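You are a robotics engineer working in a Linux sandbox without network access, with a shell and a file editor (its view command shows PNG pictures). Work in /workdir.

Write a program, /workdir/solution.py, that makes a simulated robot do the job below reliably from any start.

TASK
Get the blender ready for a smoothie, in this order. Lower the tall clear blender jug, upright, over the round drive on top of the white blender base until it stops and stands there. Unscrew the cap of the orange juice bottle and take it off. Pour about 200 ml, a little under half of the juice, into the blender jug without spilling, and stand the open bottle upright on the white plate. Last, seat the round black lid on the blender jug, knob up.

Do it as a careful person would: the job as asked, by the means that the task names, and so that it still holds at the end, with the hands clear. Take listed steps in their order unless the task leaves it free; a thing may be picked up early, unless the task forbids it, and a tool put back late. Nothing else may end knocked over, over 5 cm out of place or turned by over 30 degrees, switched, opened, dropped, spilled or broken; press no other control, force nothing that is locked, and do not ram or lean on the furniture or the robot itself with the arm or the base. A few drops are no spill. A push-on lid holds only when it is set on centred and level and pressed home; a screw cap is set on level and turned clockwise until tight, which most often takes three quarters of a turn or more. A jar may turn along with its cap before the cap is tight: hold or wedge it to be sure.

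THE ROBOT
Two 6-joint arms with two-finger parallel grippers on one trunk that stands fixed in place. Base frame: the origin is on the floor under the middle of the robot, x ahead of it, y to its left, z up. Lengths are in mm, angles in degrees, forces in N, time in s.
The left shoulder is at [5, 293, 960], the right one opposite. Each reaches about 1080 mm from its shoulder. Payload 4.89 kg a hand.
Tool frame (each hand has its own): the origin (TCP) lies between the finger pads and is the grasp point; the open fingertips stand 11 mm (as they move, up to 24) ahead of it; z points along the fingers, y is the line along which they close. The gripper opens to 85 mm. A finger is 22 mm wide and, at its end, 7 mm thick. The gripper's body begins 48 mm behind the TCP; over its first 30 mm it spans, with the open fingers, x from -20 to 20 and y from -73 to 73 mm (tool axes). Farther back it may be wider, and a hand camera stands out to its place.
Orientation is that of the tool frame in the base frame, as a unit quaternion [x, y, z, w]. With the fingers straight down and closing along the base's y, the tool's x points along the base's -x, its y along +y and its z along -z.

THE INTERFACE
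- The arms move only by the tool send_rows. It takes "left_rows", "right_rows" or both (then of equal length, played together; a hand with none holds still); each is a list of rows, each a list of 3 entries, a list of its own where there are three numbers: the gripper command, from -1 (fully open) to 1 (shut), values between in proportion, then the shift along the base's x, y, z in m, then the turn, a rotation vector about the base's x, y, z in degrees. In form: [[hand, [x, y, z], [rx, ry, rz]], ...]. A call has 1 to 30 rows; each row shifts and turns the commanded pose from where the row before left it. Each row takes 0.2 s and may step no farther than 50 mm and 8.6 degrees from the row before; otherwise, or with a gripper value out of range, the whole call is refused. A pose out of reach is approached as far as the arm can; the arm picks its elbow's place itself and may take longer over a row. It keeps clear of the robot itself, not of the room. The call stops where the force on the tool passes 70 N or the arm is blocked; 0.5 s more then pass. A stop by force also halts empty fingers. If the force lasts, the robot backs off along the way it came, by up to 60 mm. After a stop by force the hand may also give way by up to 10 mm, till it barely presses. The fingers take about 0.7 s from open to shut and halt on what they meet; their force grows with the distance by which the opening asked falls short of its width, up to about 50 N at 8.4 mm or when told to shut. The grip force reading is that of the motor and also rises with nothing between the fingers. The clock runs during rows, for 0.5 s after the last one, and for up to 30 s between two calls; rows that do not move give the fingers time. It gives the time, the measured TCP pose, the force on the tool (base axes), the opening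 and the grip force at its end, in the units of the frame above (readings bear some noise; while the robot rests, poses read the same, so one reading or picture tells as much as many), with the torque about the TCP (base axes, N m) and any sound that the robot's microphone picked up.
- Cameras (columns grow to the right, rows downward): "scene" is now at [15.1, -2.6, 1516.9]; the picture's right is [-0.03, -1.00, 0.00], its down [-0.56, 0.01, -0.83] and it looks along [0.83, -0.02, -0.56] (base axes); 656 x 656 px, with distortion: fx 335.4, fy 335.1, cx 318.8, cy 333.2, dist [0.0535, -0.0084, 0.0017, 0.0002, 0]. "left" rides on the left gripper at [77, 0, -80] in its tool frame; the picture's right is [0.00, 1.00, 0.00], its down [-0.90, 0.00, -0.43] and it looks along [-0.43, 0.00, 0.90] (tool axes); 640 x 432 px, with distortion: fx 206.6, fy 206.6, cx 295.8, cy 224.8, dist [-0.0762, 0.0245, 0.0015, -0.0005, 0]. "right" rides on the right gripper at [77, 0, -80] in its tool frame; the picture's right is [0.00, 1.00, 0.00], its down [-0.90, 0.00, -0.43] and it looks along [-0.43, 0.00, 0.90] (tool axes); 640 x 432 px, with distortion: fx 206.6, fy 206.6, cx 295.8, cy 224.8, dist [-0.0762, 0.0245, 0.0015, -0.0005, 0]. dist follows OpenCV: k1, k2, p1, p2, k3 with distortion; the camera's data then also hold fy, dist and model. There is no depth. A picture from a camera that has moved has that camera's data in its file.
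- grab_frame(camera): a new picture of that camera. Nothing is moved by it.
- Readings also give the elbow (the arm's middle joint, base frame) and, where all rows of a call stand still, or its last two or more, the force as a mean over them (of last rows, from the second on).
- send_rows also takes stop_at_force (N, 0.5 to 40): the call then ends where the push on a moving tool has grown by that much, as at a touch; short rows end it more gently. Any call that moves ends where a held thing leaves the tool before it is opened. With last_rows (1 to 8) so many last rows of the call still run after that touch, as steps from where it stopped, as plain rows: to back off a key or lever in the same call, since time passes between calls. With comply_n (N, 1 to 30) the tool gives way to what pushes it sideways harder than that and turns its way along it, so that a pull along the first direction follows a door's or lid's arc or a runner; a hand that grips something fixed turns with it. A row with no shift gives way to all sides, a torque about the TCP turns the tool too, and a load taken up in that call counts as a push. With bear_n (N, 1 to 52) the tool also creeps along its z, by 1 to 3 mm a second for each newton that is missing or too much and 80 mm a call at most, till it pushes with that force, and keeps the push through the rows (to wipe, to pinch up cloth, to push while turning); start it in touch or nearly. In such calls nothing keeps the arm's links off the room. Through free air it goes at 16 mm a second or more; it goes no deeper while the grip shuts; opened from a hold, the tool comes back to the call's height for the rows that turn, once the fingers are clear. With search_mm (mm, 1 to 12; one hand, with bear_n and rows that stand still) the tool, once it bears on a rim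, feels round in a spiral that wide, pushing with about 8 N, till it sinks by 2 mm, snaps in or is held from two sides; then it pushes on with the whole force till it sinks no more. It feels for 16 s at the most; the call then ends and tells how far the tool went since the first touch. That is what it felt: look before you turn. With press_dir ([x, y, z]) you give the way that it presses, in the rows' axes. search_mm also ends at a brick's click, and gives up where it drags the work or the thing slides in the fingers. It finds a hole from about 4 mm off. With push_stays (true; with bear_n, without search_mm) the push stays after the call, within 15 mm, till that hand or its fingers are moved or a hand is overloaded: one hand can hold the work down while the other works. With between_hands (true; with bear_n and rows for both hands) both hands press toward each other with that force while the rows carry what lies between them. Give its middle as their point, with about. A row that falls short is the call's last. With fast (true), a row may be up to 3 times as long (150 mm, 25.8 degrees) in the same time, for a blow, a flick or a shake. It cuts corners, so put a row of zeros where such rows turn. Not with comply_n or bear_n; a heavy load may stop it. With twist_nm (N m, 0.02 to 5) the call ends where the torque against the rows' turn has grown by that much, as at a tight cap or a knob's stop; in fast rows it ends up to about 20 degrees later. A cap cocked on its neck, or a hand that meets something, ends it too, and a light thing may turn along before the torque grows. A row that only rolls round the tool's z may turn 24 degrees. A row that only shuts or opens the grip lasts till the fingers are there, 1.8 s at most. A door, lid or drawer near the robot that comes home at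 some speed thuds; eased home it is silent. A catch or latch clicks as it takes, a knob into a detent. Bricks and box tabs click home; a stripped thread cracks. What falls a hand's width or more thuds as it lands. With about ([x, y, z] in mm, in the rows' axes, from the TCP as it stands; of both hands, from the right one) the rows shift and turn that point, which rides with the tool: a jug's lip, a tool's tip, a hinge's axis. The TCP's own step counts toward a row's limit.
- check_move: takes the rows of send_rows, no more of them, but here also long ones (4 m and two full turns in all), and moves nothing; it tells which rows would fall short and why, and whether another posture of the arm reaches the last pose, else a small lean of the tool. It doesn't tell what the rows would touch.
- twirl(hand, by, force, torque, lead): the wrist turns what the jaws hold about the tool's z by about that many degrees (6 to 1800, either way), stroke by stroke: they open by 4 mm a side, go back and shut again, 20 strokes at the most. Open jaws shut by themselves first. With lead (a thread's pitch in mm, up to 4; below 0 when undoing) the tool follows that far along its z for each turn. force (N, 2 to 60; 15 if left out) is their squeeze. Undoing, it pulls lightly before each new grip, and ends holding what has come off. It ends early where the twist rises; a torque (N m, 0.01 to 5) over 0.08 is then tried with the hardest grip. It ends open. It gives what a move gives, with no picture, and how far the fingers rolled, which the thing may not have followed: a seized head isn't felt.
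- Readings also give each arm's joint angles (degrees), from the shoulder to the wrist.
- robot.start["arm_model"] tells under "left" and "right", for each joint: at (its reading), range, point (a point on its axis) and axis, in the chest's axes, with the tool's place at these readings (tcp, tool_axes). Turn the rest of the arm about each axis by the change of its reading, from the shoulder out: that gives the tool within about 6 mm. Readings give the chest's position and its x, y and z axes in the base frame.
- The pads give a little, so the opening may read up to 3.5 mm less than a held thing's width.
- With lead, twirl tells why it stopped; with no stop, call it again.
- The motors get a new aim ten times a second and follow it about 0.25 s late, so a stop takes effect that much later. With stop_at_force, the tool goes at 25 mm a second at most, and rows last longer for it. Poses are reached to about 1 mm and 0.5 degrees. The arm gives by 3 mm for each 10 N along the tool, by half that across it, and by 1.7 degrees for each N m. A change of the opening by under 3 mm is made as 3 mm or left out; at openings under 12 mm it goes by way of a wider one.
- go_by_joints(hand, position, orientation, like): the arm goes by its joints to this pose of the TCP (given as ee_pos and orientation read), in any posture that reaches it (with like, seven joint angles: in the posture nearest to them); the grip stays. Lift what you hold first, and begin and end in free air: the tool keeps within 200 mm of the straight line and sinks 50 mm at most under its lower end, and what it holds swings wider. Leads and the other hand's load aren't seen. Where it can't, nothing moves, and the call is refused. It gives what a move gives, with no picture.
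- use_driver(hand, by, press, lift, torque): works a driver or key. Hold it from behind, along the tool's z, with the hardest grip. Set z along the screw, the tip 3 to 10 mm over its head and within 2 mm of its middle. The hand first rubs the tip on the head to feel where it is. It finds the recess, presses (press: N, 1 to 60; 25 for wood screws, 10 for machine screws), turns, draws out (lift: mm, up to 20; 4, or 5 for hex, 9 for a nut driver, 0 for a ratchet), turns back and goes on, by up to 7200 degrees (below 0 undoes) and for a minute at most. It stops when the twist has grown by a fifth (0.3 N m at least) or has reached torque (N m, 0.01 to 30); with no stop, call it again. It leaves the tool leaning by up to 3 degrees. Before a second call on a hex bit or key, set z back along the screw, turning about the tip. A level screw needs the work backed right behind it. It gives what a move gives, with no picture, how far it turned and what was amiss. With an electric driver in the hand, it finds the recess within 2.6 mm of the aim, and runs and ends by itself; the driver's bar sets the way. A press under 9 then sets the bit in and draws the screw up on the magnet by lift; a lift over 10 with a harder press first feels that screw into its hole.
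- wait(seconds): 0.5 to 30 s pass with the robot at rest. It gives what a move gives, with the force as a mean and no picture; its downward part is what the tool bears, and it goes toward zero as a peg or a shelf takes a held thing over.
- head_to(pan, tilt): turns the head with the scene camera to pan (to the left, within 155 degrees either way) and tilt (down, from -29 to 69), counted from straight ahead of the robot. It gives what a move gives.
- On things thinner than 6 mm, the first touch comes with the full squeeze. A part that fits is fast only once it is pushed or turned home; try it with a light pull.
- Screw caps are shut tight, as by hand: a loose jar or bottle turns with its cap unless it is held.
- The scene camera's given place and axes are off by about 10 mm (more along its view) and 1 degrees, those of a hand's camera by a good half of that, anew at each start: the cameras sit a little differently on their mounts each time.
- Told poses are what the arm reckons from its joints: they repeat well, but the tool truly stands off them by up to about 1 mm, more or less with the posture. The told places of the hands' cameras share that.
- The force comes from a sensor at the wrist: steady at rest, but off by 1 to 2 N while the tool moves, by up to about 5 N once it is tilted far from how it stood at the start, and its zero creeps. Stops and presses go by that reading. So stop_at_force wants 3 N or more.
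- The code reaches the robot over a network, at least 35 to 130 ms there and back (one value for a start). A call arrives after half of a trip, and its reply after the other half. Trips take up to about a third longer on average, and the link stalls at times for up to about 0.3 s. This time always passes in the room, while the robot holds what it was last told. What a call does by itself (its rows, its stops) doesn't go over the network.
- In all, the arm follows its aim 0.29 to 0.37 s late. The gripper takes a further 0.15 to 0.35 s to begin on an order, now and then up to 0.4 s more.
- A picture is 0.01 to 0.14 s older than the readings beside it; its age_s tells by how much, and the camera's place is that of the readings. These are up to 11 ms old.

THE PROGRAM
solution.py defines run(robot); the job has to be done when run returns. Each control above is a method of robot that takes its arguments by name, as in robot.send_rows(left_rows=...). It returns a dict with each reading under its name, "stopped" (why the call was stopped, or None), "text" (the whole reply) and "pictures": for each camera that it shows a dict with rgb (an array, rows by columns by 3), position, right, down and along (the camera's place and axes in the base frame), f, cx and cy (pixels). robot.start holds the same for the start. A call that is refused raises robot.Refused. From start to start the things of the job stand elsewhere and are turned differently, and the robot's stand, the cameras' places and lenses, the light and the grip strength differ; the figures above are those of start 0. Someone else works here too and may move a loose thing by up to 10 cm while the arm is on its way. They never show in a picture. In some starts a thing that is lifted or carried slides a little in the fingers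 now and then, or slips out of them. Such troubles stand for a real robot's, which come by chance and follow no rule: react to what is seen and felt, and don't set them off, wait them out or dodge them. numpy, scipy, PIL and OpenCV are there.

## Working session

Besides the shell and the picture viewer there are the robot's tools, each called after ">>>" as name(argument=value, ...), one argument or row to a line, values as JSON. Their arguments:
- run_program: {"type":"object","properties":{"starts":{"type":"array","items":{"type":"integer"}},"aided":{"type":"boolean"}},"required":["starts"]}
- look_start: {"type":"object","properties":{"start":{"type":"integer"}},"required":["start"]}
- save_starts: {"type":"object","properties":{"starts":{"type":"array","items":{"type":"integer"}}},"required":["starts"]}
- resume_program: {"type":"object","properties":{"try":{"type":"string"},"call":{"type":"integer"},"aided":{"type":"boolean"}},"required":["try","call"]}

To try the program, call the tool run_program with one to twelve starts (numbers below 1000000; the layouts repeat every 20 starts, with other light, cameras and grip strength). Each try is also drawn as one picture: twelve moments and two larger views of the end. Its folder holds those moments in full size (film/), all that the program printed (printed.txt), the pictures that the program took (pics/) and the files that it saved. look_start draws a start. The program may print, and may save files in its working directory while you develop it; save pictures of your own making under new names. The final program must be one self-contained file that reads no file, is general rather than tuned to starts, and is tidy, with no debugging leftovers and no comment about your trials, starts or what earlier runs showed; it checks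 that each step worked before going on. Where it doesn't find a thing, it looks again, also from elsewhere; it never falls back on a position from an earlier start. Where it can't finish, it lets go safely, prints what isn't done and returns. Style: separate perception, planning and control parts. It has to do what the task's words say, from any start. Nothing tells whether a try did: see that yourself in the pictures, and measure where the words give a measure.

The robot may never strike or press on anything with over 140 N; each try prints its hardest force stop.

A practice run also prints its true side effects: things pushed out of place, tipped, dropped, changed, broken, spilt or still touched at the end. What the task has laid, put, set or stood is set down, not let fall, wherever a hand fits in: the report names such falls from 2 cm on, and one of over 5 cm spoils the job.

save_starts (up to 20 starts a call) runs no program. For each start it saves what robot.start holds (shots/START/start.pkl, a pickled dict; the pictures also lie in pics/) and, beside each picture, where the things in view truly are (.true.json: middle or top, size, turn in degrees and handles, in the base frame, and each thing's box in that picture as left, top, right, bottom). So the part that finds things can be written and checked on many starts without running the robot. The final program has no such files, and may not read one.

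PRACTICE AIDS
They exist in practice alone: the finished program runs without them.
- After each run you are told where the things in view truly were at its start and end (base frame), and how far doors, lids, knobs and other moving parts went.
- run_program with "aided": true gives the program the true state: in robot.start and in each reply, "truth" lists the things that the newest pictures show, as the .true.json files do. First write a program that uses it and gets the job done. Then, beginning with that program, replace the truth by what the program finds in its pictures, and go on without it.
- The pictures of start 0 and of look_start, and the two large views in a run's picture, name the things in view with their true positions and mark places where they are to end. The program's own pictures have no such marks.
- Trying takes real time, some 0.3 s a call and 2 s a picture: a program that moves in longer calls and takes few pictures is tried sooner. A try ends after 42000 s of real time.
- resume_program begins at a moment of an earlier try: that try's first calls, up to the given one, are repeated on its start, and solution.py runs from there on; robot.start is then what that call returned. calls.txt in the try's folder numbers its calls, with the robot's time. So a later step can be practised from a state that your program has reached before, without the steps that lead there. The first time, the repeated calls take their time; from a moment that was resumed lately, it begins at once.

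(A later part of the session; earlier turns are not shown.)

```bash
cd /workdir && cat src/d1_hand.py src/d2_skills.py
```

```text
# ======================================================================================
# Control
# ======================================================================================

class Link:
    """The robot and its latest readings."""

    def __init__(self, robot):
        self.robot, self.readings = robot, robot.start

    def call(self, control, **arguments):
        """Work a control; tells why it stopped early, or None."""
        try:
            self.readings = getattr(self.robot, control)(**arguments)
        except self.robot.Refused as refusal:
            raise Trouble(f"{control} was refused: {refusal}") from None
        return self.readings["stopped"]

    def wait(self, seconds):
        self.call("wait", seconds=seconds)

    def picture(self, camera):
        self.wait(0.5)
        return self.robot.grab_frame(camera=camera)["pictures"][camera]


class Hand:
    """One arm with its gripper and camera. grasp tells what it holds; way_out is set while it is at a thing."""

    ROWS = 30

    def __init__(self, link, name):
        self.link, self.name = link, name
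        self.asked = OPEN
        self.mount = np.zeros(6)
        self.grasp = self.way_out = None

    def reading(self, name):
        return self.link.readings[f"{self.name}_{name}"]

    @property
    def pose(self):
        return Pose(np.array(self.reading("ee_pos")), Rotation.from_quat(self.reading("orientation")).as_matrix())

    @property
    def gap(self):
        return self.reading("finger_gap")

    @property
    def stance(self):
        return Leg(self.name, [self.pose], min(self.gap, OPEN), self.grasp and self.grasp.load)

    @property
    def carried(self):
        """The frame of the thing held."""
        return self.pose @ self.grasp.hold.inverse

    def feels(self, grasp):
        """Whether the fingers stand as far apart as they do on this thing."""
        slack = min(0.6 * (grasp.width - grasp.squeeze), 10)
        return grasp.width - slack < self.gap < grasp.width + 8

    def look(self):
        return View(self.link.picture(self.name)).mounted(self.mount)

    def weigh(self, count, seconds=1.0):
        """The downward pull on the tool, as a mean of several readings."""
        pulls = []
        for _ in range(count):
            self.link.wait(seconds)
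            pulls.append(-self.reading("mean force")[2])
        return float(np.mean(pulls))

    def row(self, start=upright(ORIGIN), end=upright(ORIGIN)):
        spin = Rotation.from_matrix(end.R @ start.R.T).as_rotvec(degrees=True)
        return [1 - 2 * self.asked / OPEN, ((end.p - start.p) / 1000).tolist(), spin.tolist()]

    def send(self, rows, **options):
        stopped = self.link.call("send_rows", **{f"{self.name}_rows": rows}, **options)
        if self.grasp and not self.feels(self.grasp):
            raise Trouble(f"the {self.grasp.name} slipped out of the {self.name} hand")
        return stopped

    def glide(self, poses, speed, twist, **options):
        """Pass through the poses at so many mm and degrees a row, easing in and out; tells why it stopped early."""
        way = [self.pose]
        for pose in poses:
            way += between(way[-1], pose, speed / 3, twist / 3)
        while len(way) > 1:
            count = min(len(way) - 1, 3 * (self.ROWS - 2))
            marks = sorted({0, 1, *range(3, count - 1, 3), count - 1, count})
            stopped = self.send([self.row(way[a], way[b]) for a, b in zip(marks, marks[1:])], **options)
            if stopped:
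                return stopped
            way = way[count:]
        return None

    def move(self, *poses, speed=None, twist=None, **options):
        """Go through the poses, more gently with a thing in the hand; not to arrive is trouble."""
        usual = (24, 4.5) if self.grasp else (45, 8)
        stopped = self.glide(poses, speed or usual[0], twist or usual[1], **options)
        if stopped:
            raise Trouble(f"the {self.name} hand was stopped ({stopped})")
        if len(between(self.pose, poses[-1], 14, 5)) > 1:
            raise Trouble(f"the {self.name} hand fell short of its aim")

    def shift(self, shift, speed=12):
        self.move(self.pose.moved(shift), speed=speed)

    def creep(self, pose):
        """Go the last stretch to a thing, which ends at a light touch."""
        self.move(pose, speed=5, twist=2, stop_at_force=5)

    def touch_down(self, depth, force):
        """Lower until the push has grown by force twice at the same height."""
        floor = at_height(self.pose.p, self.pose.p[2] - depth)
        for _ in range(6):
            before = self.pose
            if not self.glide([Pose(floor, before.R)], 1.5, 1, stop_at_force=force):
                break
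            if before.p[2] - self.pose.p[2] < 2:
                return
        raise Trouble(f"the {self.name} hand met nothing firm on its way down")

    def press(self, force):
        """Push straight down with this force, then ease off till the hand barely presses."""
        self.send([self.row()] * 12, bear_n=force, press_dir=[0, 0, -1])
        self.shift(0.45 * force * UP, speed=2)

    def grip(self, gap):
        self.asked = gap
        self.send([self.row()] * 3)

    def twirl(self, angle, force, lead):
        self.link.call("twirl", hand=self.name, by=angle, force=force, lead=lead, torque=2)


class Skills:
    """Going, looking, taking and putting down: perception and plans put to work with the hands."""

    def __init__(self, robot):
        self.link = Link(robot)
        self.hands = {name: Hand(self.link, name) for name in ("left", "right")}
        self.left, self.right = self.hands.values()
        self.world = World()
        self.planner = Planner(robot.start, self.world, lambda name: self.hands[name].stance)

    def go(self, hand, goal):
        if not hand.grasp and hand.asked != OPEN:
            hand.grip(OPEN)
        for pose in self.planner.route(hand.name, goal):
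            hand.move(pose)

    def rest(self, hand):
        self.go(hand, self.planner.resting(hand.name))

    def views(self, hand, poses):
        """A view from each of the poses that the hand can get to."""
        for pose in poses:
            try:
                self.planner.route(hand.name, pose)
            except Trouble:
                continue
            self.go(hand, pose)
            yield hand.look()

    def views_of(self, name, foot, yaws):
        sought = SOUGHT[name]
        poses = self.planner.viewpoints(sought.hand, foot + sought.aim * UP, sought.distance, sought.slope, yaws)
        return self.views(self.hands[sought.hand], poses)

    def see_room(self):
        for pan, tilt in ((0, 34), (-15, 40), (10, 28)):
            self.link.call("head_to", pan=pan, tilt=tilt)
            self.world.room = find_room(View(self.link.picture("scene")))
            if self.world.room:
                return
        raise Trouble("the counter is not to be seen")

    def measure_room(self):
        """A hand's camera, once calibrated, places the counter's corner more exactly than the head's does."""
        for view in self.views_of("plate", self.world.counter(*SOUGHT["plate"].middle), (0, 20, -15)):
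            room = find_room(view)
            if room and apart(room.p, self.world.room.p) < 90:
                self.world.room = room
                return

    def calibrate(self, hand):
        """Learn how a hand's camera sits; failing that, its told place has to serve."""
        hand.mount = np.zeros(6)
        for view in self.views(hand, self.planner.backdrops(hand.name)):
            mount = find_mount(view, hand.pose)
            if mount is not None:
                hand.mount = mount
                return

    def find(self, name):
        """Find a thing where it was last seen, in its part of the counter or along all of it, as two views agree."""
        sought = SOUGHT[name]
        middle = self.world.counter(*sought.middle)
        searches = [(middle + [0, aside, 0], middle, sought.reach) for aside in (0, 150, -150)]
        stretches = sorted((self.world.counter(150, y) for y in range(150, 1100, 230)), key=lambda p: apart(p, middle))
        searches += [(stretch, stretch, 150) for stretch in stretches]
        if name in self.world.things:
            searches.insert(0, (self.world.things[name].p, self.world.things[name].p, 130))
        for target, centre, reach in searches:
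            for view in itertools.islice(self.views_of(name, target, sought.yaws), 2):
                foot, fit = locate(sought.match, [view], centre, reach)
                if fit < sought.clear:
                    continue
                more = self.views_of(name, foot, sought.yaws[2:] + sought.yaws[:2])
                for second in itertools.islice(more, 3):
                    agreed, fit = locate(sought.match, [view, second], foot, 12)
                    if fit >= sought.clear:
                        yaw = self.handle_yaw([view, second], more, agreed) if name == "jug" else 0
                        self.world.things[name] = upright(agreed, yaw)
                        self.world.lost.discard(name)
                        return
        raise Trouble(f"the {name} is not to be found")

    @staticmethod
    def handle_yaw(views, more, foot):
        """Which way the jug's handle points; more views are taken until that is clear."""
        for view in more:
            views.append(view)
            if find_handle(views, foot)[1] > 1.3:
                break
        return find_handle(views, foot)[0]

    def sight(self, view, name, match=None):
        """A thing's frame as a view shows it. It is trouble if the thing is not near where it was."""
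        frame, clear = self.world.things[name], 0.6 * SOUGHT[name].clear
        match = match or SOUGHT[name].match
        foot, fit = locate(match, [view], frame.p, 12)
        elsewhere, rival = locate(match, [view], frame.p, 120)
        if fit > max(0.85 * rival, clear):
            return Pose(foot, frame.R)
        if rival > clear:
            self.world.things[name] = Pose(elsewhere, frame.R)
        else:
            self.world.lost.add(name)
        raise Trouble(f"the {name} is not where it was")

    def confirm(self, hand, name, match=None):
        """Look at a thing from where the hand is and take its place from that."""
        self.world.things[name] = self.sight(hand.look(), name, match)
        return self.world.things[name]

    def keep_track(self, name):
        """If a thing has been lost from sight, free the hand that looks for it and find it again."""
        hand = self.hands[SOUGHT[name].hand]
        if name in self.world.lost:
            if hand.grasp:
                self.put_away(hand)
            self.find(name)

    def reach_in(self, hand, grasp, frame, share=0.0):
        """Go from outside a thing toward where it is gripped, up to this share of the way out."""
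        hand.way_out = (grasp.outside(frame), grasp.opening)
        hand.creep(grasp.outside(frame, share))

    def close_on(self, hand, grasp, frame):
        """Grip a thing; the fingers centre it between them."""
        hand.grip(grasp.squeeze)
        if not hand.feels(grasp):
            raise Trouble(f"the fingers did not close on the {grasp.name} (opening {hand.gap:.0f} mm)")
        hold = frame.inverse @ hand.pose
        across = grasp.hold.R[:, 1]
        hold = hold.moved(across * (across @ (grasp.hold.p - hold.p)))
        hand.grasp = grasp._replace(hold=hold, width=hand.gap)
        self.world.things.pop(grasp.name, None)

    def lift(self, hand, height=HOVER):
        hand.shift(height * UP, speed=6)

    @staticmethod
    def mind_hold(hand):
        """See whether the held thing has swung or slid in the fingers, and take that into its grasp."""
        held = HELD.get(hand.grasp.name)
        if held:
            frame, fit = locate_tipped(held.match, hand.look(), hand.carried, hand.grasp.hold.p,
                                       held.swing, held.slide, held.step)
            if fit > held.clear and np.linalg.norm(frame.p - hand.carried.p) > held.least:
                hand.grasp = hand.grasp._replace(hold=frame.inverse @ hand.pose)

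    def bring(self, hand, frame, height=HOVER):
        """Carry the held thing to a place above this frame."""
        self.go(hand, (frame @ hand.grasp.hold).moved(height * UP))

    def set_down(self, hand, frame, heights=(HOVER,)):
        """Lower the held thing into this frame until it stands; at each of the heights, see how it is held."""
        for height in heights:
            hand.move((frame @ hand.grasp.hold).moved(height * UP), speed=10)
            self.mind_hold(hand)
        hand.move((frame @ hand.grasp.hold).moved(heights[-1] * UP), speed=10)
        hand.touch_down(heights[-1] + 15, 6)

    def let_go(self, hand):
        """Open and draw back from the held thing."""
        grasp, frame = hand.grasp, hand.carried
        self.world.things[grasp.name] = upright(self.world.landing(grasp.name, frame.p), frame.yaw)
        hand.grasp, hand.way_out = None, (hand.pose.moved(turn(UP, frame.yaw) @ grasp.way_out), grasp.opening)
        self.draw_back(hand)

    def draw_back(self, hand):
        (outside, opening), hand.way_out = hand.way_out, None
        hand.grip(opening)
        if self.planner.clearance([Leg(hand.name, [outside], opening, None, (*POSTS, "handle"))]) > -10:
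            hand.move(outside, speed=9)

    def put_away(self, hand):
        """Leave what a hand holds on a free part of the counter."""
        frame = self.planner.free_spot(hand.name, hand.grasp)
        self.bring(hand, frame)
        self.set_down(hand, frame)
        self.let_go(hand)

    def recover(self):
        """Note what has left the hands, and draw back the empty ones that are still at a thing."""
        for hand in self.hands.values():
            if hand.grasp and not hand.feels(hand.grasp):
                self.let_go(hand)
            elif hand.way_out and not hand.grasp:
                self.draw_back(hand)
```

```bash
cd /workdir && cat src/c4_plans.py; ls runs | tail -30; cat dev/rlog.py dev/logger.py dev/short.py dev/build.sh
```

```text
class Grasp(namedtuple("Grasp", "name hold width opening squeeze way_out")):
    """How a thing is held: the tool's pose in the thing's frame, the width between the fingers, the openings
    asked to come in and to hold, and the shift in the thing's frame by which the hand draws back."""

    @property
    def load(self):
        balls = BALLS[self.name]
        return np.column_stack([self.hold.inner(balls[:, :3]), balls[:, 3]])

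    def outside(self, frame, share=1.0):
        """The tool's pose on its way in to the thing that stands in this frame."""
        return frame @ self.hold.moved(share * self.way_out)


def jug_grasp(yaw, side, pitch):
    """A pinch on the rim, to the left (side 1) or right of the axis; yaw counts from the handle."""
    place = np.array([0, side * (JUG_RADIUS - 2.5), JUG_HEIGHT - 14 - 0.45 * (pitch - 50)])
    hold = upright(ORIGIN, yaw) @ Pose(place, tool_axes(0, pitch))
    return Grasp("jug", hold, 6.0, 50.0, 0.0, -72 * hold.R[:, 2])


def lid_grasp(pitch):
    """A pinch on the knob, as deep as can be: the fingertips' lowest corners are on the lid's top, at its middle."""
    axes = tool_axes(0, pitch)
    tips = axes @ [11, 0, fingertip(2 * KNOB_RADIUS)]
    hold = Pose(np.array([0.5, 0, LID_HEIGHT - KNOB_HEIGHT]) - tips, axes)
    return Grasp("lid", hold, 2 * KNOB_RADIUS + 2, 66.0, 0.0, -55 * axes[:, 2])


BOTTLE_GRASP = Grasp("bottle", Pose(np.array([-4, 0, 90]), tool_axes(0, 20)), 66.0, OPEN, 59.0, np.array([-82, 0, 45]))
CAP_GRASP = Grasp("cap", Pose(23.0 * UP, tool_axes(0, 90)), 39.5, 62.0, 34.0, 60 * UP)

HOVER = 35.0
SEATING_YAWS = range(-60, 46, 15)
POUR_TILTS = [0, 45, 60, 70, 80, 100]
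POUR_HEIGHTS = [80, 75, 54, 41, 33, 28]
POUR_OFFSETS = [150, 72, 40, 33, 33, 33]


def pour_frame(jug, yaw, rise, tilt):
    """The bottle's frame when it is tilted to the left of yaw, with its lip above the jug's rim."""
    axes = turn(heading(yaw), -tilt) @ turn(UP, yaw)
    lip = (jug + (JUG_HEIGHT + rise + np.interp(tilt, POUR_TILTS, POUR_HEIGHTS)) * UP
           - np.interp(tilt, POUR_TILTS, POUR_OFFSETS) * heading(yaw + 90))
    return Pose(lip - axes @ [0, NECK_RADIUS, BOTTLE_HEIGHT], axes)


def viewpoint(target, distance, yaw, slope):
    """The tool pose whose camera sees target from this distance, along yaw and down by slope, past the fingers."""
    axes = tool_axes(yaw, slope + 15)
    return Pose(target - distance * tool_axes(yaw, slope)[:, 2] - axes @ CAMERA, axes)


class Planner(Navigator):
    """Chooses the grasps, places and viewpoints of the job."""

    def resting(self, hand):
        return Pose(np.array([self.world.room.p[0] - 10, 330 if hand == "left" else -260, 1330]), tool_axes(0, 80))

    def backdrops(self, hand):
        """Poses from which a hand's camera sees its fingers against the pale walls."""
        side = 1 if hand == "left" else -1
        for x, y, yaw, pitch in ((120, 220, 0, 45), (100, 120, -10, 35), (120, 260, 15, 40), (80, 200, -25, 30)):
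            pose = Pose(np.array([self.world.room.p[0] + x, side * y, 1350]), tool_axes(side * yaw, pitch))
            if self.clearance([Leg(hand, [pose])]) > 15:
                yield pose

    def viewpoints(self, hand, target, distance, slope, yaws):
        """A viewpoint for each of the yaws from which there is room to look."""
        for yaw in yaws:
            for farther, steeper in itertools.product((0, 80, -60), (0, 10, -12, -24)):
                pose = viewpoint(target, distance + farther, yaw, slope + steeper)
                if self.clearance([Leg(hand, [pose])]) > 15:
                    yield pose
                    break

    @staticmethod
    def taking(hand, grasp, frame, reach=1.0, rise=HOVER):
        """The legs of taking a thing that stands in this frame: the way in and the way up."""
        tool = frame @ grasp.hold
        near = (grasp.name, *supports(frame.p))
        return [Leg(hand, [grasp.outside(frame, reach), tool], grasp.opening, None, near),
                Leg(hand, [tool, tool.moved(rise * UP)], grasp.width, None, near)]

    def setting(self, hand, grasp, frame, rise=HOVER):
        """The legs of setting a thing down in this frame: the way out and the way down."""
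        way_out, way_down = self.taking(hand, grasp, frame, rise=rise)
        return [way_out, way_down._replace(load=grasp.load)]

    def jug_grasp(self):
        """The pinch that serves both to take the jug and to seat it."""
        jug = self.world.things["jug"]
        options = []
        for yaw, end, side, pitch in itertools.product(range(-60, 61, 15), SEATING_YAWS, (1, -1), (58, 50, 42, 35)):
            if abs(wrap(yaw + 90 * side - jug.yaw)) > 45:
                grasp = jug_grasp(yaw - jug.yaw, side, pitch)
                seated = upright(self.world.seat("jug"), jug.yaw + end - yaw)
                handle_blocks_view = abs(bearing(grasp.hold.outer(CAMERA))) < 25
                dislike = 0.03 * (abs(yaw) + abs(end + 15)) + 0.4 * (58 - pitch) + 15 * handle_blocks_view
                options.append((dislike + self.handle_dislike(seated), (grasp, seated)))

        def legs(plan):
            grasp, seated = plan
            return self.seating(grasp, seated) + self.taking("left", grasp, jug, 1.2)

        return self.choose(options, legs, "to take the jug")[0]

    @staticmethod
    def handle_dislike(seated):
        """The handle is in the way of the pouring hand if it points to the right and toward the robot."""
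        return 10 * max(0.0, heading(seated.yaw) @ heading(-125.0))

    @staticmethod
    def beside(grasp, seated):
        """The tool's pose with the jug held beside its seat, and far enough back for the camera to see the drive."""
        tool = seated @ grasp.hold
        aside, ahead = (unit(at_height(way, 0)) for way in (seated.p - tool.p, tool.R[:, 2]))
        return tool.moved(HOVER * UP + 80 * aside - 290 * max(0.85 + tool.R[2, 2], 0) * ahead)

    def seating(self, grasp, seated):
        hover = (seated @ grasp.hold).moved(HOVER * UP)
        legs = [Leg("left", [self.beside(grasp, seated), hover], grasp.width, grasp.load),
                *self.setting("left", grasp, seated)]
        return [leg._replace(touching=(*leg.touching, "jug", "handle")) for leg in legs]

    def jug_seat(self, grasp):
        """The frame in which to seat the held jug."""
        frames = {yaw: upright(self.world.seat("jug"), yaw - bearing(grasp.hold.R[:, 2])) for yaw in SEATING_YAWS}
        options = [(0.03 * abs(yaw + 15) + self.handle_dislike(frame), frame) for yaw, frame in frames.items()]
        return self.choose(options, lambda frame: self.seating(grasp, frame), "to seat the jug")

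    def bottle_approach(self):
        """The bottle's frame, turned the way that the hand is to come from."""
        foot = self.world.things["bottle"].p
        options = [(0.1 * abs(yaw - 15), upright(foot, yaw)) for yaw in range(-45, 76, 5)]
        return self.choose(options, lambda frame: self.taking("right", BOTTLE_GRASP, frame, 1.15),
                           "to take the bottle")

    def unscrewing(self, grasp, bottle):
        """Where the held bottle is to stand for its opening, and the cap's frame as the left hand takes it."""
        spots = [self.world.counter(x, y) for x in (70, 120) for y in range(400, 700, 50)]
        stands = [(0, bottle)] + [(15 + 0.02 * apart(spot, bottle.p), upright(spot, 15)) for spot in spots]

        def legs(plan):
            stand, cap = plan
            holder = Leg("right", [stand @ grasp.hold], grasp.width, grasp.load)
            strokes = [upright(cap.p, cap.yaw + angle) for angle in (-30, 50, 130)]
            ways = ([frame @ CAP_GRASP.hold for frame in strokes], [CAP_GRASP.outside(frame) for frame in strokes])
            turning = [Leg("left", poses, CAP_GRASP.opening, None, ("load",), holder) for poses in ways]
            return turning + ([] if stand is bottle else self.setting("right", grasp, stand))

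        options = [(dislike + 0.03 * abs(yaw + 45), (stand, upright(stand.p + (CAP_TOP - CAP_HEIGHT) * UP, yaw)))
                   for dislike, stand in stands for yaw in range(-135, 76, 30)]
        return self.choose(options, legs, "to unscrew the cap")

    def free_spot(self, hand, grasp):
        """A frame on the counter, well away from the other things, in which to leave what a hand holds."""
        here = self.stance(hand).poses[0] @ grasp.hold.inverse
        options = []
        for x, y in itertools.product((80, 120, 160), range(350, 1000, 40)):
            spot = self.world.counter(x, y)
            crowding = max(200 - apart(spot, frame.p) for frame in [here, *self.world.things.values()])
            for yaw in (0, -30, 30):
                dislike = 0.2 * max(crowding, 0) + 0.01 * apart(spot, here.p) + 0.05 * abs(yaw)
                options.append((dislike, upright(spot, yaw - bearing(grasp.hold.R[:, 1]) + 90)))
        return self.choose(options, lambda frame: self.setting(hand, grasp, frame),
                           f"to put the {grasp.name} down")

    def pouring(self, grasp):
        """The yaw to pour at, by how much to raise the lip, and the left hand's pose for watching the juice."""
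        jug = self.world.things["jug"].p
        away = Leg("left", [self.resting("left")])

        def path(plan):
            poses = [pour_frame(jug, *plan, tilt) @ grasp.hold for tilt in (0, 22, 45, 60, 70, 80, 95)]
            return Leg("right", poses, grasp.width, grasp.load, other=away)

        options = [(0.05 * abs(yaw - 15) + 1.2 * rise, (yaw, rise))
                   for yaw in range(-25, 66, 10) for rise in (0, 8, 20)]
        yaw, rise = self.choose(options, lambda plan: [path(plan)], "to pour")
        options = [(0.05 * (abs(turned + 40) + far) + 0.5 * slope, viewpoint(jug + 50 * UP, far, turned, slope))
                   for turned in range(-70, 1, 10) for far in (240, 280, 330) for slope in (12, 20)]
        watch = self.choose(options, lambda pose: [Leg("left", [pose], other=path((yaw, rise)))], "to watch the jug")
        return yaw, rise, watch

    def plate_stand(self, grasp):
        """The frame in which to stand the held bottle on the plate."""
        options = [(0.1 * abs(yaw + 10), upright(self.world.seat("bottle"), yaw)) for yaw in range(-60, 51, 10)]
        return self.choose(options, lambda frame: self.setting("right", grasp, frame, 2 * HOVER),
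                           "to stand the bottle on the plate")

    def lid_approach(self):
        """The grasp that serves both to take the lid and to seat it, and the lid's frame, turned to suit it."""
        lid = self.world.things["lid"]
        options = [(0.1 * abs(yaw - 50) + 0.03 * abs(end + 15) + 0.3 * (55 - pitch),
                    (lid_grasp(pitch), lid @ upright(ORIGIN, yaw - lid.yaw), upright(self.world.seat("lid"), end)))
                   for yaw in range(-55, 66, 15) for end in range(-60, 31, 15) for pitch in (55, 47, 40, 34)]

        def legs(plan):
            grasp, start, end = plan
            return self.setting("left", grasp, end) + self.taking("left", grasp, start, 1.5)

        return self.choose(options, legs, "to take the lid")[:2]

    def lid_seat(self, grasp):
        """The frame in which to seat the held lid."""
        options = [(0.03 * abs(yaw + 15), upright(self.world.seat("lid"), yaw)) for yaw in range(-60, 31, 15)]
        return self.choose(options, lambda frame: self.setting("left", grasp, frame), "to seat the lid")
022_start8
022_start9
023_start100
023_start121
023_start142
023_start166
023_start192
023_start215
023_start239
023_start243
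023_start267
023_start296
023_start304
023_start338
024_start243
025_start215
026_start121
027_start243
028_start243
029_start121
029_start215
029_start243
029_start36
029_start4
029_start405
029_start412
029_start421
029_start437
029_start448
029_start7
from lib import *
class Run:
    def __init__(s,d):
        s.d=d if d.startswith('/') else f'/workdir/runs/{d}'; s.L=pickle.load(open(s.d+'/log.pkl','rb')); s.name=os.path.basename(s.d)
        fs=[f for f in sorted(glob.glob(s.d+'/pics/*.png'),key=lambda f:int(os.path.basename(f).split('_')[0])) if not os.path.basename(f).startswith('000_')]
        s.G=[e for e in s.L if e['kind']=='grab_frame']; T={}
        for e in s.L:
            if e['kind']=='grab_frame':
                e['now']=frames(e['read'].get('truth')); T={**T,**e['now']}; e['T']=T; last=e
            elif e['kind']=='locate': e['grab']=last
        # head_to and twirl give no picture
        s.fs=fs
        for e,f in zip(s.G[::-1],fs[::-1]):
            assert f.endswith(e['args']['camera']+'.png'),(f,e['args']); e['file']=f
    def view(s,e):
        return View(dict(e['pic'],rgb=cv2.imread(e['file'])[:,:,::-1].copy())).mounted(e.get('mount',np.zeros(6)))
NAMES={'blender jug':'jug','blender':'base','orange juice bottle':'bottle','side plate':'plate','blender lid':'lid','lid':'cap'}
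HALF=dict(jug=102.7,base=75,bottle=99,plate=10,lid=19.5,cap=8)
def frames(truth):
    o={}
    for t in truth or []:
        n=NAMES.get(t['name'])
        if n: o[n]=dict(foot=np.array(t['centre'])-HALF[n]*UP-(25*heading(t['yaw']) if n=='jug' else 0),tilt=t['tilt'],yaw=t['yaw'],raw=t)
    return o
OF=dict(held_jug='jug',close_lid='lid',far_rim='plate',raised_lid='lid',bottle_foot='bottle',drive='base',jug='jug',hub='jug',collar='jug',lid='lid',bottle='bottle',plate='plate',cap='cap')
def runs(*pats): return [Run(d) for p in pats for d in sorted(glob.glob(f'/workdir/runs/{p}*'),key=lambda d:int(d.split('start')[1])) if os.path.exists(d+'/log.pkl')]
def show(r,sel='',moves=False):
    for e in r.L:
        if sel and e['kind']!='print' and sel not in e['where']: continue
        if e['kind']=='print': print('  >>',e['text'][:150])
        elif e['kind']=='locate' and not (np.ndim(e['reach'])==0 and e['reach']==120 and not moves):
            t=e['grab']['now'].get(OF[e['match'][:-6]]); print(e['grab']['n'],e['where'][-34:],e['match'][:-6],e['n'],f"{e['fit']:.2f}",np.round(e['foot']-t['foot'],1) if t else np.round(e['foot']))
        elif e['kind']=='grab_frame':
            for k,(c,p) in e['held'].items():
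                t=e['now'].get(k)
                if t and not(k=='bottle' and Pose(*c).lean>20): print(e['n'],'  held',k,'centre err',np.round(Pose(*c).outer([25*(k=='jug'),0,HALF[k]])-t['raw']['centre'],1),'tilt',t['tilt'],'gap',round(e['gap'],1))
        elif e['kind']=='locate': pass
        elif moves or e['read'].get('stopped') or e['read'].get('heard'):
            h='right' if 'right_rows' in e['args'] else 'left'; R=e['read']; print(e['n'],e['where'][-34:],h[0],R[h+'_ee_pos'],R[h+'_force'],R[h+'_finger_gap'],(R.get('stopped') or '')[:70],R.get('heard') or '')
if __name__=='__main__':
    for r in runs(sys.argv[1]): print('==',r.name); show(r,*sys.argv[2:])


# ---- development logger ----
import pickle, sys as _sys, time as _time, traceback as _tb
LOG = []
_run, _locate, _print = run, locate, print
def _where():
    f = _sys._getframe(2); out = []
    while f and f.f_code.co_name != 'attempt':
        out.append(f.f_code.co_name); f = f.f_back
    return '/'.join(n for n in out[::-1] if n not in ('call', 'send', 'glide', 'picture', '<lambda>', 'f'))
def print(*a):
    LOG.append(dict(kind='print', text=' '.join(map(str, a))))
    if not str(a[0]).startswith('tilt'): _print(*a)
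def locate(match, views, centre, reach, *a, **k):
    r = _locate(match, views, centre, reach, *a, **k)
    if 'locate_held' not in _where(): LOG.append(dict(kind='locate', match=match.__name__, foot=r[0], fit=r[1], n=len(views), reach=reach, where=_where()))
    return r
class _Robot:
    def __init__(s, r): s.r = r; s.start = r.start; s.Refused = r.Refused; s.n = 0
    def __getattr__(s, name):
        def f(**k):
            r = getattr(s.r, name)(**k); s.n += 1; job = JOBS[-1]
            e = dict(kind=name, n=s.n, wall=_time.time(), cpu=_time.process_time(), where=_where(), args={a: (len(b) if a.endswith('rows') else b) for a, b in k.items()},
                     read={a: b for a, b in r.items() if a not in ('pictures', 'text') and (a != 'truth' or name == 'grab_frame')})
            if name == 'grab_frame':
                c = k['camera']; e['pic'] = {a: b for a, b in r['pictures'][c].items() if a != 'rgb'}
                e['things'] = {a: tuple(b) for a, b in job.world.things.items()}
                if c != 'scene':
                    h = job.hands[c]; e.update(mount=h.mount, pose=tuple(h.pose), gap=h.gap)
                e['held'] = {h.grasp.name: (tuple(h.carried), tuple(h.pose)) for h in job.hands.values() if h.grasp}
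            LOG.append(e); return r
        return f
JOBS = []; _init = Job.__init__
def _new(self, robot): JOBS.append(self); _init(self, robot)
Job.__init__ = _new
def run(robot):
    try: _run(_Robot(robot))
    except Exception: _print(_tb.format_exc()[-900:])
    finally: pickle.dump(LOG, open('log.pkl', 'wb'))
_steps = Job.steps
Job.steps = lambda self: [_steps(self)[n] for n in (0, 1, 5)]
#!/bin/sh
cd /workdir/src; cat a_geometry.py a2_shapes.py b1_view.py b2_things.py c1_arm.py c2_space.py c3_planner.py c4_plans.py d1_hand.py d2_skills.py e_job.py > ../solution.py
[ -n "$1" ] && cat /workdir/dev/$1 >> ../solution.py
python3 -m py_compile ../solution.py
```

```bash
cd /workdir/dev && python3 rlog.py 029_start215 seat_lid moves | cut -c1-190
```

```text
== 029_start215
80 at_lid/take_lid/find/views/go/move l [473.0, 300.2, 1226.2] [0.8, -2.2, -0.6] 85.1  
81 _lid/take_lid/find/views/look/wait l [473.0, 300.1, 1226.2] [0.4, -2.4, -0.8] 85.1  
82 seat_lid/take_lid/find lid 1 0.63 [-1.   1.6  0.5]
83 at_lid/take_lid/find/views/go/move l [523.4, 285.6, 1227.0] [-0.4, -1.3, -0.2] 85.1  
84 _lid/take_lid/find/views/look/wait l [523.5, 285.6, 1226.9] [-0.6, -1.5, -0.1] 85.1  
85 seat_lid/take_lid/find lid 2 0.59 [-1.   2.2  0.5]
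86 seat_lid/take_lid/go/move l [496.8, 390.9, 1040.6] [0.0, -1.7, -0.8] 85.1  
87 take_lid/confirm/confirm/look/wait l [496.8, 391.5, 1041.1] [-0.1, -1.7, -1.1] 85.1  
88 lid/take_lid/confirm/confirm/sight close_lid 1 0.46 [0.2 0.  0.5]
88 lid/take_lid/confirm/confirm/sight close_lid 1 0.46 [0.2 0.  0.5]
89 seat_lid/take_lid/grip l [496.8, 391.6, 1041.0] [0.1, -1.4, -1.2] 66.4  
90 seat_lid/take_lid/move l [523.2, 418.0, 1000.6] [-0.1, -0.9, -0.7] 66.4  
91 take_lid/confirm/confirm/look/wait l [523.0, 418.0, 1000.8] [-0.5, -1.1, -0.8] 66.4  
92 lid/take_lid/confirm/confirm/sight close_lid 1 0.50 [-0.6  0.5  0.5]
92 lid/take_lid/confirm/confirm/sight close_lid 1 0.50 [-0.6  0.5  0.5]
93 t_lid/take_lid/reach_in/creep/move l [533.3, 433.3, 980.4] [0.5, -1.6, -1.2] 66.4  
94 take_lid/confirm/confirm/look/wait l [533.3, 433.3, 980.4] [0.5, -1.4, -1.3] 66.4  
95 lid/take_lid/confirm/confirm/sight close_lid 1 0.39 [-0.5  0.3  0.5]
95 lid/take_lid/confirm/confirm/sight close_lid 1 0.39 [-0.5  0.3  0.5]
96 seat_lid/take_lid/close_on/grip l [533.2, 433.2, 980.6] [0.5, -1.1, -1.0] 51.2  
97 seat_lid/take_lid/lift/shift/move l [533.5, 433.4, 1015.7] [-0.1, -1.5, -2.2] 51.2  
98 seat_lid/bring/go/move l [517.0, 357.6, 1014.8] [-0.4, -1.5, -2.0] 51.2  
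99 seat_lid/bring/go/move l [516.2, 357.8, 1104.4] [0.1, -1.0, -2.2] 24.1 stopped in row 5 (left hand): the held thing left the tool; the comman 
  >> Trying again: the lid slipped out of the left hand.
102 at_lid/take_lid/find/views/go/grip l [492.0, 329.2, 1144.8] [0.2, -1.5, -1.3] 85.1  
103 at_lid/take_lid/find/views/go/move l [455.4, 223.7, 1226.5] [0.4, -0.9, -1.3] 85.1  
104 _lid/take_lid/find/views/look/wait l [455.6, 223.8, 1226.5] [0.6, -0.9, -1.2] 85.1  
105 seat_lid/take_lid/find lid 1 0.54 [-0.5  1.6  0.5]
106 at_lid/take_lid/find/views/go/move l [520.4, 204.3, 1226.4] [0.3, -0.7, -0.2] 85.1  
107 _lid/take_lid/find/views/look/wait l [520.2, 204.3, 1226.6] [0.1, -1.1, -0.2] 85.1  
108 seat_lid/take_lid/find lid 2 0.57 [-0.5  1.9  0.5]
109 seat_lid/take_lid/go/move l [492.7, 310.4, 1041.4] [-0.5, -1.6, -0.8] 85.1  
110 take_lid/confirm/confirm/look/wait l [492.9, 310.2, 1041.5] [-0.6, -1.6, -0.9] 85.1  
111 lid/take_lid/confirm/confirm/sight close_lid 1 0.51 [0.1 0.9 0.5]
111 lid/take_lid/confirm/confirm/sight close_lid 1 0.51 [0.1 0.9 0.5]
112 seat_lid/take_lid/grip l [492.8, 310.2, 1041.5] [-0.2, -1.6, -0.7] 66.4  
113 seat_lid/take_lid/move l [519.0, 338.1, 1000.7] [-0.1, -1.3, -0.9] 66.4  
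114 take_lid/confirm/confirm/look/wait l [519.0, 338.1, 1000.7] [0.1, -1.4, -0.7] 66.4  
115 lid/take_lid/confirm/confirm/sight close_lid 1 0.13 [-34.   57.5   0.5]
115 lid/take_lid/confirm/confirm/sight close_lid 1 0.43 [-0.4  0.5  0.5]
  >> Trying again: the lid is not where it was.
116 at_lid/take_lid/find/views/go/grip l [519.0, 338.1, 1000.8] [-0.5, -1.4, -0.7] 85.1  
117 at_lid/take_lid/find/views/go/move l [497.5, 168.1, 1226.6] [0.0, -1.7, -0.5] 85.1  
118 _lid/take_lid/find/views/look/wait l [497.7, 168.2, 1226.4] [-0.1, -1.9, -0.4] 85.1  
119 seat_lid/take_lid/find lid 1 0.70 [-1.   1.7  0.5]
120 at_lid/take_lid/find/views/go/move l [549.1, 155.2, 1226.4] [0.1, -1.5, -1.1] 85.1  
121 _lid/take_lid/find/views/look/wait l [548.7, 155.7, 1226.3] [1.0, -1.5, -0.2] 85.1  
122 seat_lid/take_lid/find lid 2 0.65 [-0.7  2.   0.5]
123 seat_lid/take_lid/go/move l [503.4, 287.3, 1041.7] [-0.3, -0.7, -1.3] 85.1  
124 take_lid/confirm/confirm/look/wait l [503.4, 287.1, 1041.4] [-0.5, -0.4, -1.0] 85.1  
125 lid/take_lid/confirm/confirm/sight close_lid 1 0.48 [-0.4  0.5  0.5]
125 lid/take_lid/confirm/confirm/sight close_lid 1 0.48 [-0.4  0.5  0.5]
126 seat_lid/take_lid/grip l [503.4, 287.1, 1041.4] [-0.3, -0.3, -1.2] 66.4  
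127 seat_lid/take_lid/move l [539.6, 299.6, 1000.7] [-0.6, -0.2, -1.5] 66.4  
128 take_lid/confirm/confirm/look/wait l [539.7, 299.6, 1000.6] [-0.3, -0.1, -1.4] 66.4  
129 lid/take_lid/confirm/confirm/sight close_lid 1 0.47 [-0.6  0.8  0.5]
129 lid/take_lid/confirm/confirm/sight close_lid 1 0.47 [-0.6  0.8  0.5]
130 t_lid/take_lid/reach_in/creep/move l [556.6, 305.4, 980.9] [-0.3, -0.1, -1.6] 66.4  
131 take_lid/confirm/confirm/look/wait l [556.5, 305.4, 980.9] [0.0, -0.2, -1.4] 66.4  
132 lid/take_lid/confirm/confirm/sight close_lid 1 0.43 [-0.9  0.2  0.5]
132 lid/take_lid/confirm/confirm/sight close_lid 1 0.43 [-0.9  0.2  0.5]
133 seat_lid/take_lid/close_on/grip l [556.5, 305.4, 981.1] [-0.3, 0.2, -1.5] 50.4  
134 seat_lid/take_lid/lift/shift/move l [556.5, 305.5, 1015.6] [-0.3, -0.5, -3.0] 50.4  
135 seat_lid/bring/go/move l [559.3, 141.8, 1015.6] [-0.2, 0.5, -2.6] 50.1  
136 seat_lid/bring/go/move l [559.1, 141.9, 1359.8] [-0.1, -0.3, -3.2] 50.1  
137 seat_lid/bring/go/move l [708.7, 23.6, 1361.8] [-1.0, 0.5, -1.0] 0.0 stopped in row 10 (left hand): the held thing left the tool; the comma thud, thud
  >> Trying again: the lid slipped out of the left hand.
140 at_lid/take_lid/find/views/go/grip l [671.2, 19.5, 1402.1] [0.1, 1.1, -1.9] 85.1  
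141 at_lid/take_lid/find/views/go/move l [604.7, -84.0, 1226.6] [0.5, -1.0, -0.8] 85.1  
142 _lid/take_lid/find/views/look/wait l [604.8, -83.7, 1226.6] [0.7, -0.9, -0.9] 85.1  
143 seat_lid/take_lid/find lid 1 0.26 [ 101.4 -145.6    0.5]
144 at_lid/take_lid/find/views/go/move l [581.9, -52.9, 1225.9] [0.1, -0.8, -0.5] 85.1  
145 _lid/take_lid/find/views/look/wait l [581.9, -52.9, 1226.0] [0.3, -0.7, -0.7] 85.1  
146 seat_lid/take_lid/find lid 1 0.25 [  98.2 -143.     0.5]
147 at_lid/take_lid/find/views/go/move l [536.5, 255.6, 1227.1] [0.1, -1.7, -1.2] 85.1  
148 _lid/take_lid/find/views/look/wait l [536.8, 255.3, 1227.1] [0.1, -1.6, -1.1] 85.1  
149 seat_lid/take_lid/find lid 1 0.37 [1.8 2.4 0.5]
150 at_lid/take_lid/find/views/go/move l [488.7, 148.8, 1226.7] [1.0, -0.5, -0.2] 85.1  
151 _lid/take_lid/find/views/look/wait l [488.6, 149.2, 1226.1] [0.2, -0.8, -0.2] 85.1  
152 seat_lid/take_lid/find lid 2 0.49 [1.4 2.4 0.5]
153 seat_lid/take_lid/go/move l [461.5, 253.3, 1041.8] [0.0, -1.7, -0.6] 85.1  
154 take_lid/confirm/confirm/look/wait l [461.6, 253.2, 1041.7] [0.2, -1.7, -0.7] 85.1  
155 lid/take_lid/confirm/confirm/sight close_lid 1 0.36 [ 0.9 -2.7  0.5]
155 lid/take_lid/confirm/confirm/sight close_lid 1 0.36 [ 0.9 -2.7  0.5]
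156 seat_lid/take_lid/grip l [461.6, 253.2, 1041.7] [-0.1, -1.6, -0.8] 66.4  
157 seat_lid/take_lid/move l [485.2, 277.6, 1001.0] [0.6, -1.9, -0.8] 66.4  
158 take_lid/confirm/confirm/look/wait l [485.2, 277.6, 1001.2] [0.5, -1.7, -0.8] 66.4  
159 lid/take_lid/confirm/confirm/sight close_lid 1 0.40 [0.3 0.9 0.5]
159 lid/take_lid/confirm/confirm/sight close_lid 1 0.40 [0.3 0.9 0.5]
160 t_lid/take_lid/reach_in/creep/move l [496.8, 295.5, 980.9] [-0.1, -1.9, -1.4] 66.4  
161 take_lid/confirm/confirm/look/wait l [496.8, 295.5, 980.9] [-0.2, -1.8, -1.6] 66.4  
162 lid/take_lid/confirm/confirm/sight close_lid 1 0.36 [ 0.3 -0.2  0.5]
162 lid/take_lid/confirm/confirm/sight close_lid 1 0.36 [ 0.3 -0.2  0.5]
163 seat_lid/take_lid/close_on/grip l [496.6, 295.4, 981.0] [-0.7, -1.6, 2.0] 51.2  
164 seat_lid/take_lid/lift/shift/move l [496.3, 295.4, 1015.1] [0.0, -1.5, -2.4] 51.2  
165 seat_lid/bring/go/move l [497.0, 295.2, 1360.6] [0.3, -1.3, -2.4] 51.2  
166 seat_lid/bring/go/move l [768.1, -17.8, 1360.1] [-0.2, 2.6, -0.8] 51.2  
167 seat_lid/mind_hold/look/wait l [768.2, -17.7, 1359.9] [-0.2, 2.3, -0.9] 51.2  
168   held lid centre err [-0.4  0.   0.4] tilt 0 gap 51.2
169 seat_lid/bring/go/move l [768.5, -19.7, 1361.3] [-0.4, 0.8, -1.8] 51.2  
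170 seat_lid/set_down/move l [768.4, -19.8, 1361.5] [-0.5, 0.7, -1.5] 51.2  
171 t_lid/set_down/mind_hold/look/wait l [768.4, -19.8, 1361.5] [-0.5, 0.8, -2.1] 51.2  
172   held lid centre err [-1.3 -0.6 -0.5] tilt 0 gap 51.2
173 seat_lid/set_down/move l [768.3, -20.0, 1360.2] [-0.4, 1.2, -2.2] 51.2  
174 seat_lid/set_down/touch_down l [767.4, -19.6, 1323.7] [-0.1, 1.5, 0.1] 51.2 stopped in row 29 (left hand): the force on the tool changed by as muc 
175 seat_lid/set_down/touch_down l [767.6, -19.5, 1323.6] [0.0, 1.3, -0.5] 51.2 stopped in row 6 (left hand): the force on the tool changed by as much 
176 seat_lid/press l [766.2, -19.7, 1323.7] [5.0, 1.0, 20.1] 51.2  
177 seat_lid/press/shift/move l [767.5, -20.1, 1323.7] [-1.3, 1.7, 2.0] 51.2  
178 seat_lid/mind_hold/look/wait l [767.5, -20.0, 1323.6] [-1.0, 1.5, 2.1] 51.2  
179   held lid centre err [-1.2 -0.1 -0. ] tilt 0 gap 51.2
180 seat_lid/let_go/draw_back/grip l [767.5, -20.0, 1323.7] [0.0, 1.5, -1.4] 66.1  
181 seat_lid/let_go/draw_back/move l [731.3, -10.5, 1360.7] [-0.1, 1.3, -2.0] 66.1  
182 t_lid/confirm_raised_lid/look/wait l [731.4, -10.5, 1360.6] [-0.1, 1.2, -1.9] 66.1  
184 seat_lid/rest/go/grip l [731.4, -10.5, 1360.6] [-0.2, 1.4, -1.7] 84.8  
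185 seat_lid/rest/go/move l [462.6, 330.0, 1330.6] [0.3, -0.2, -0.8] 84.8  
  >> The blender is ready.
```

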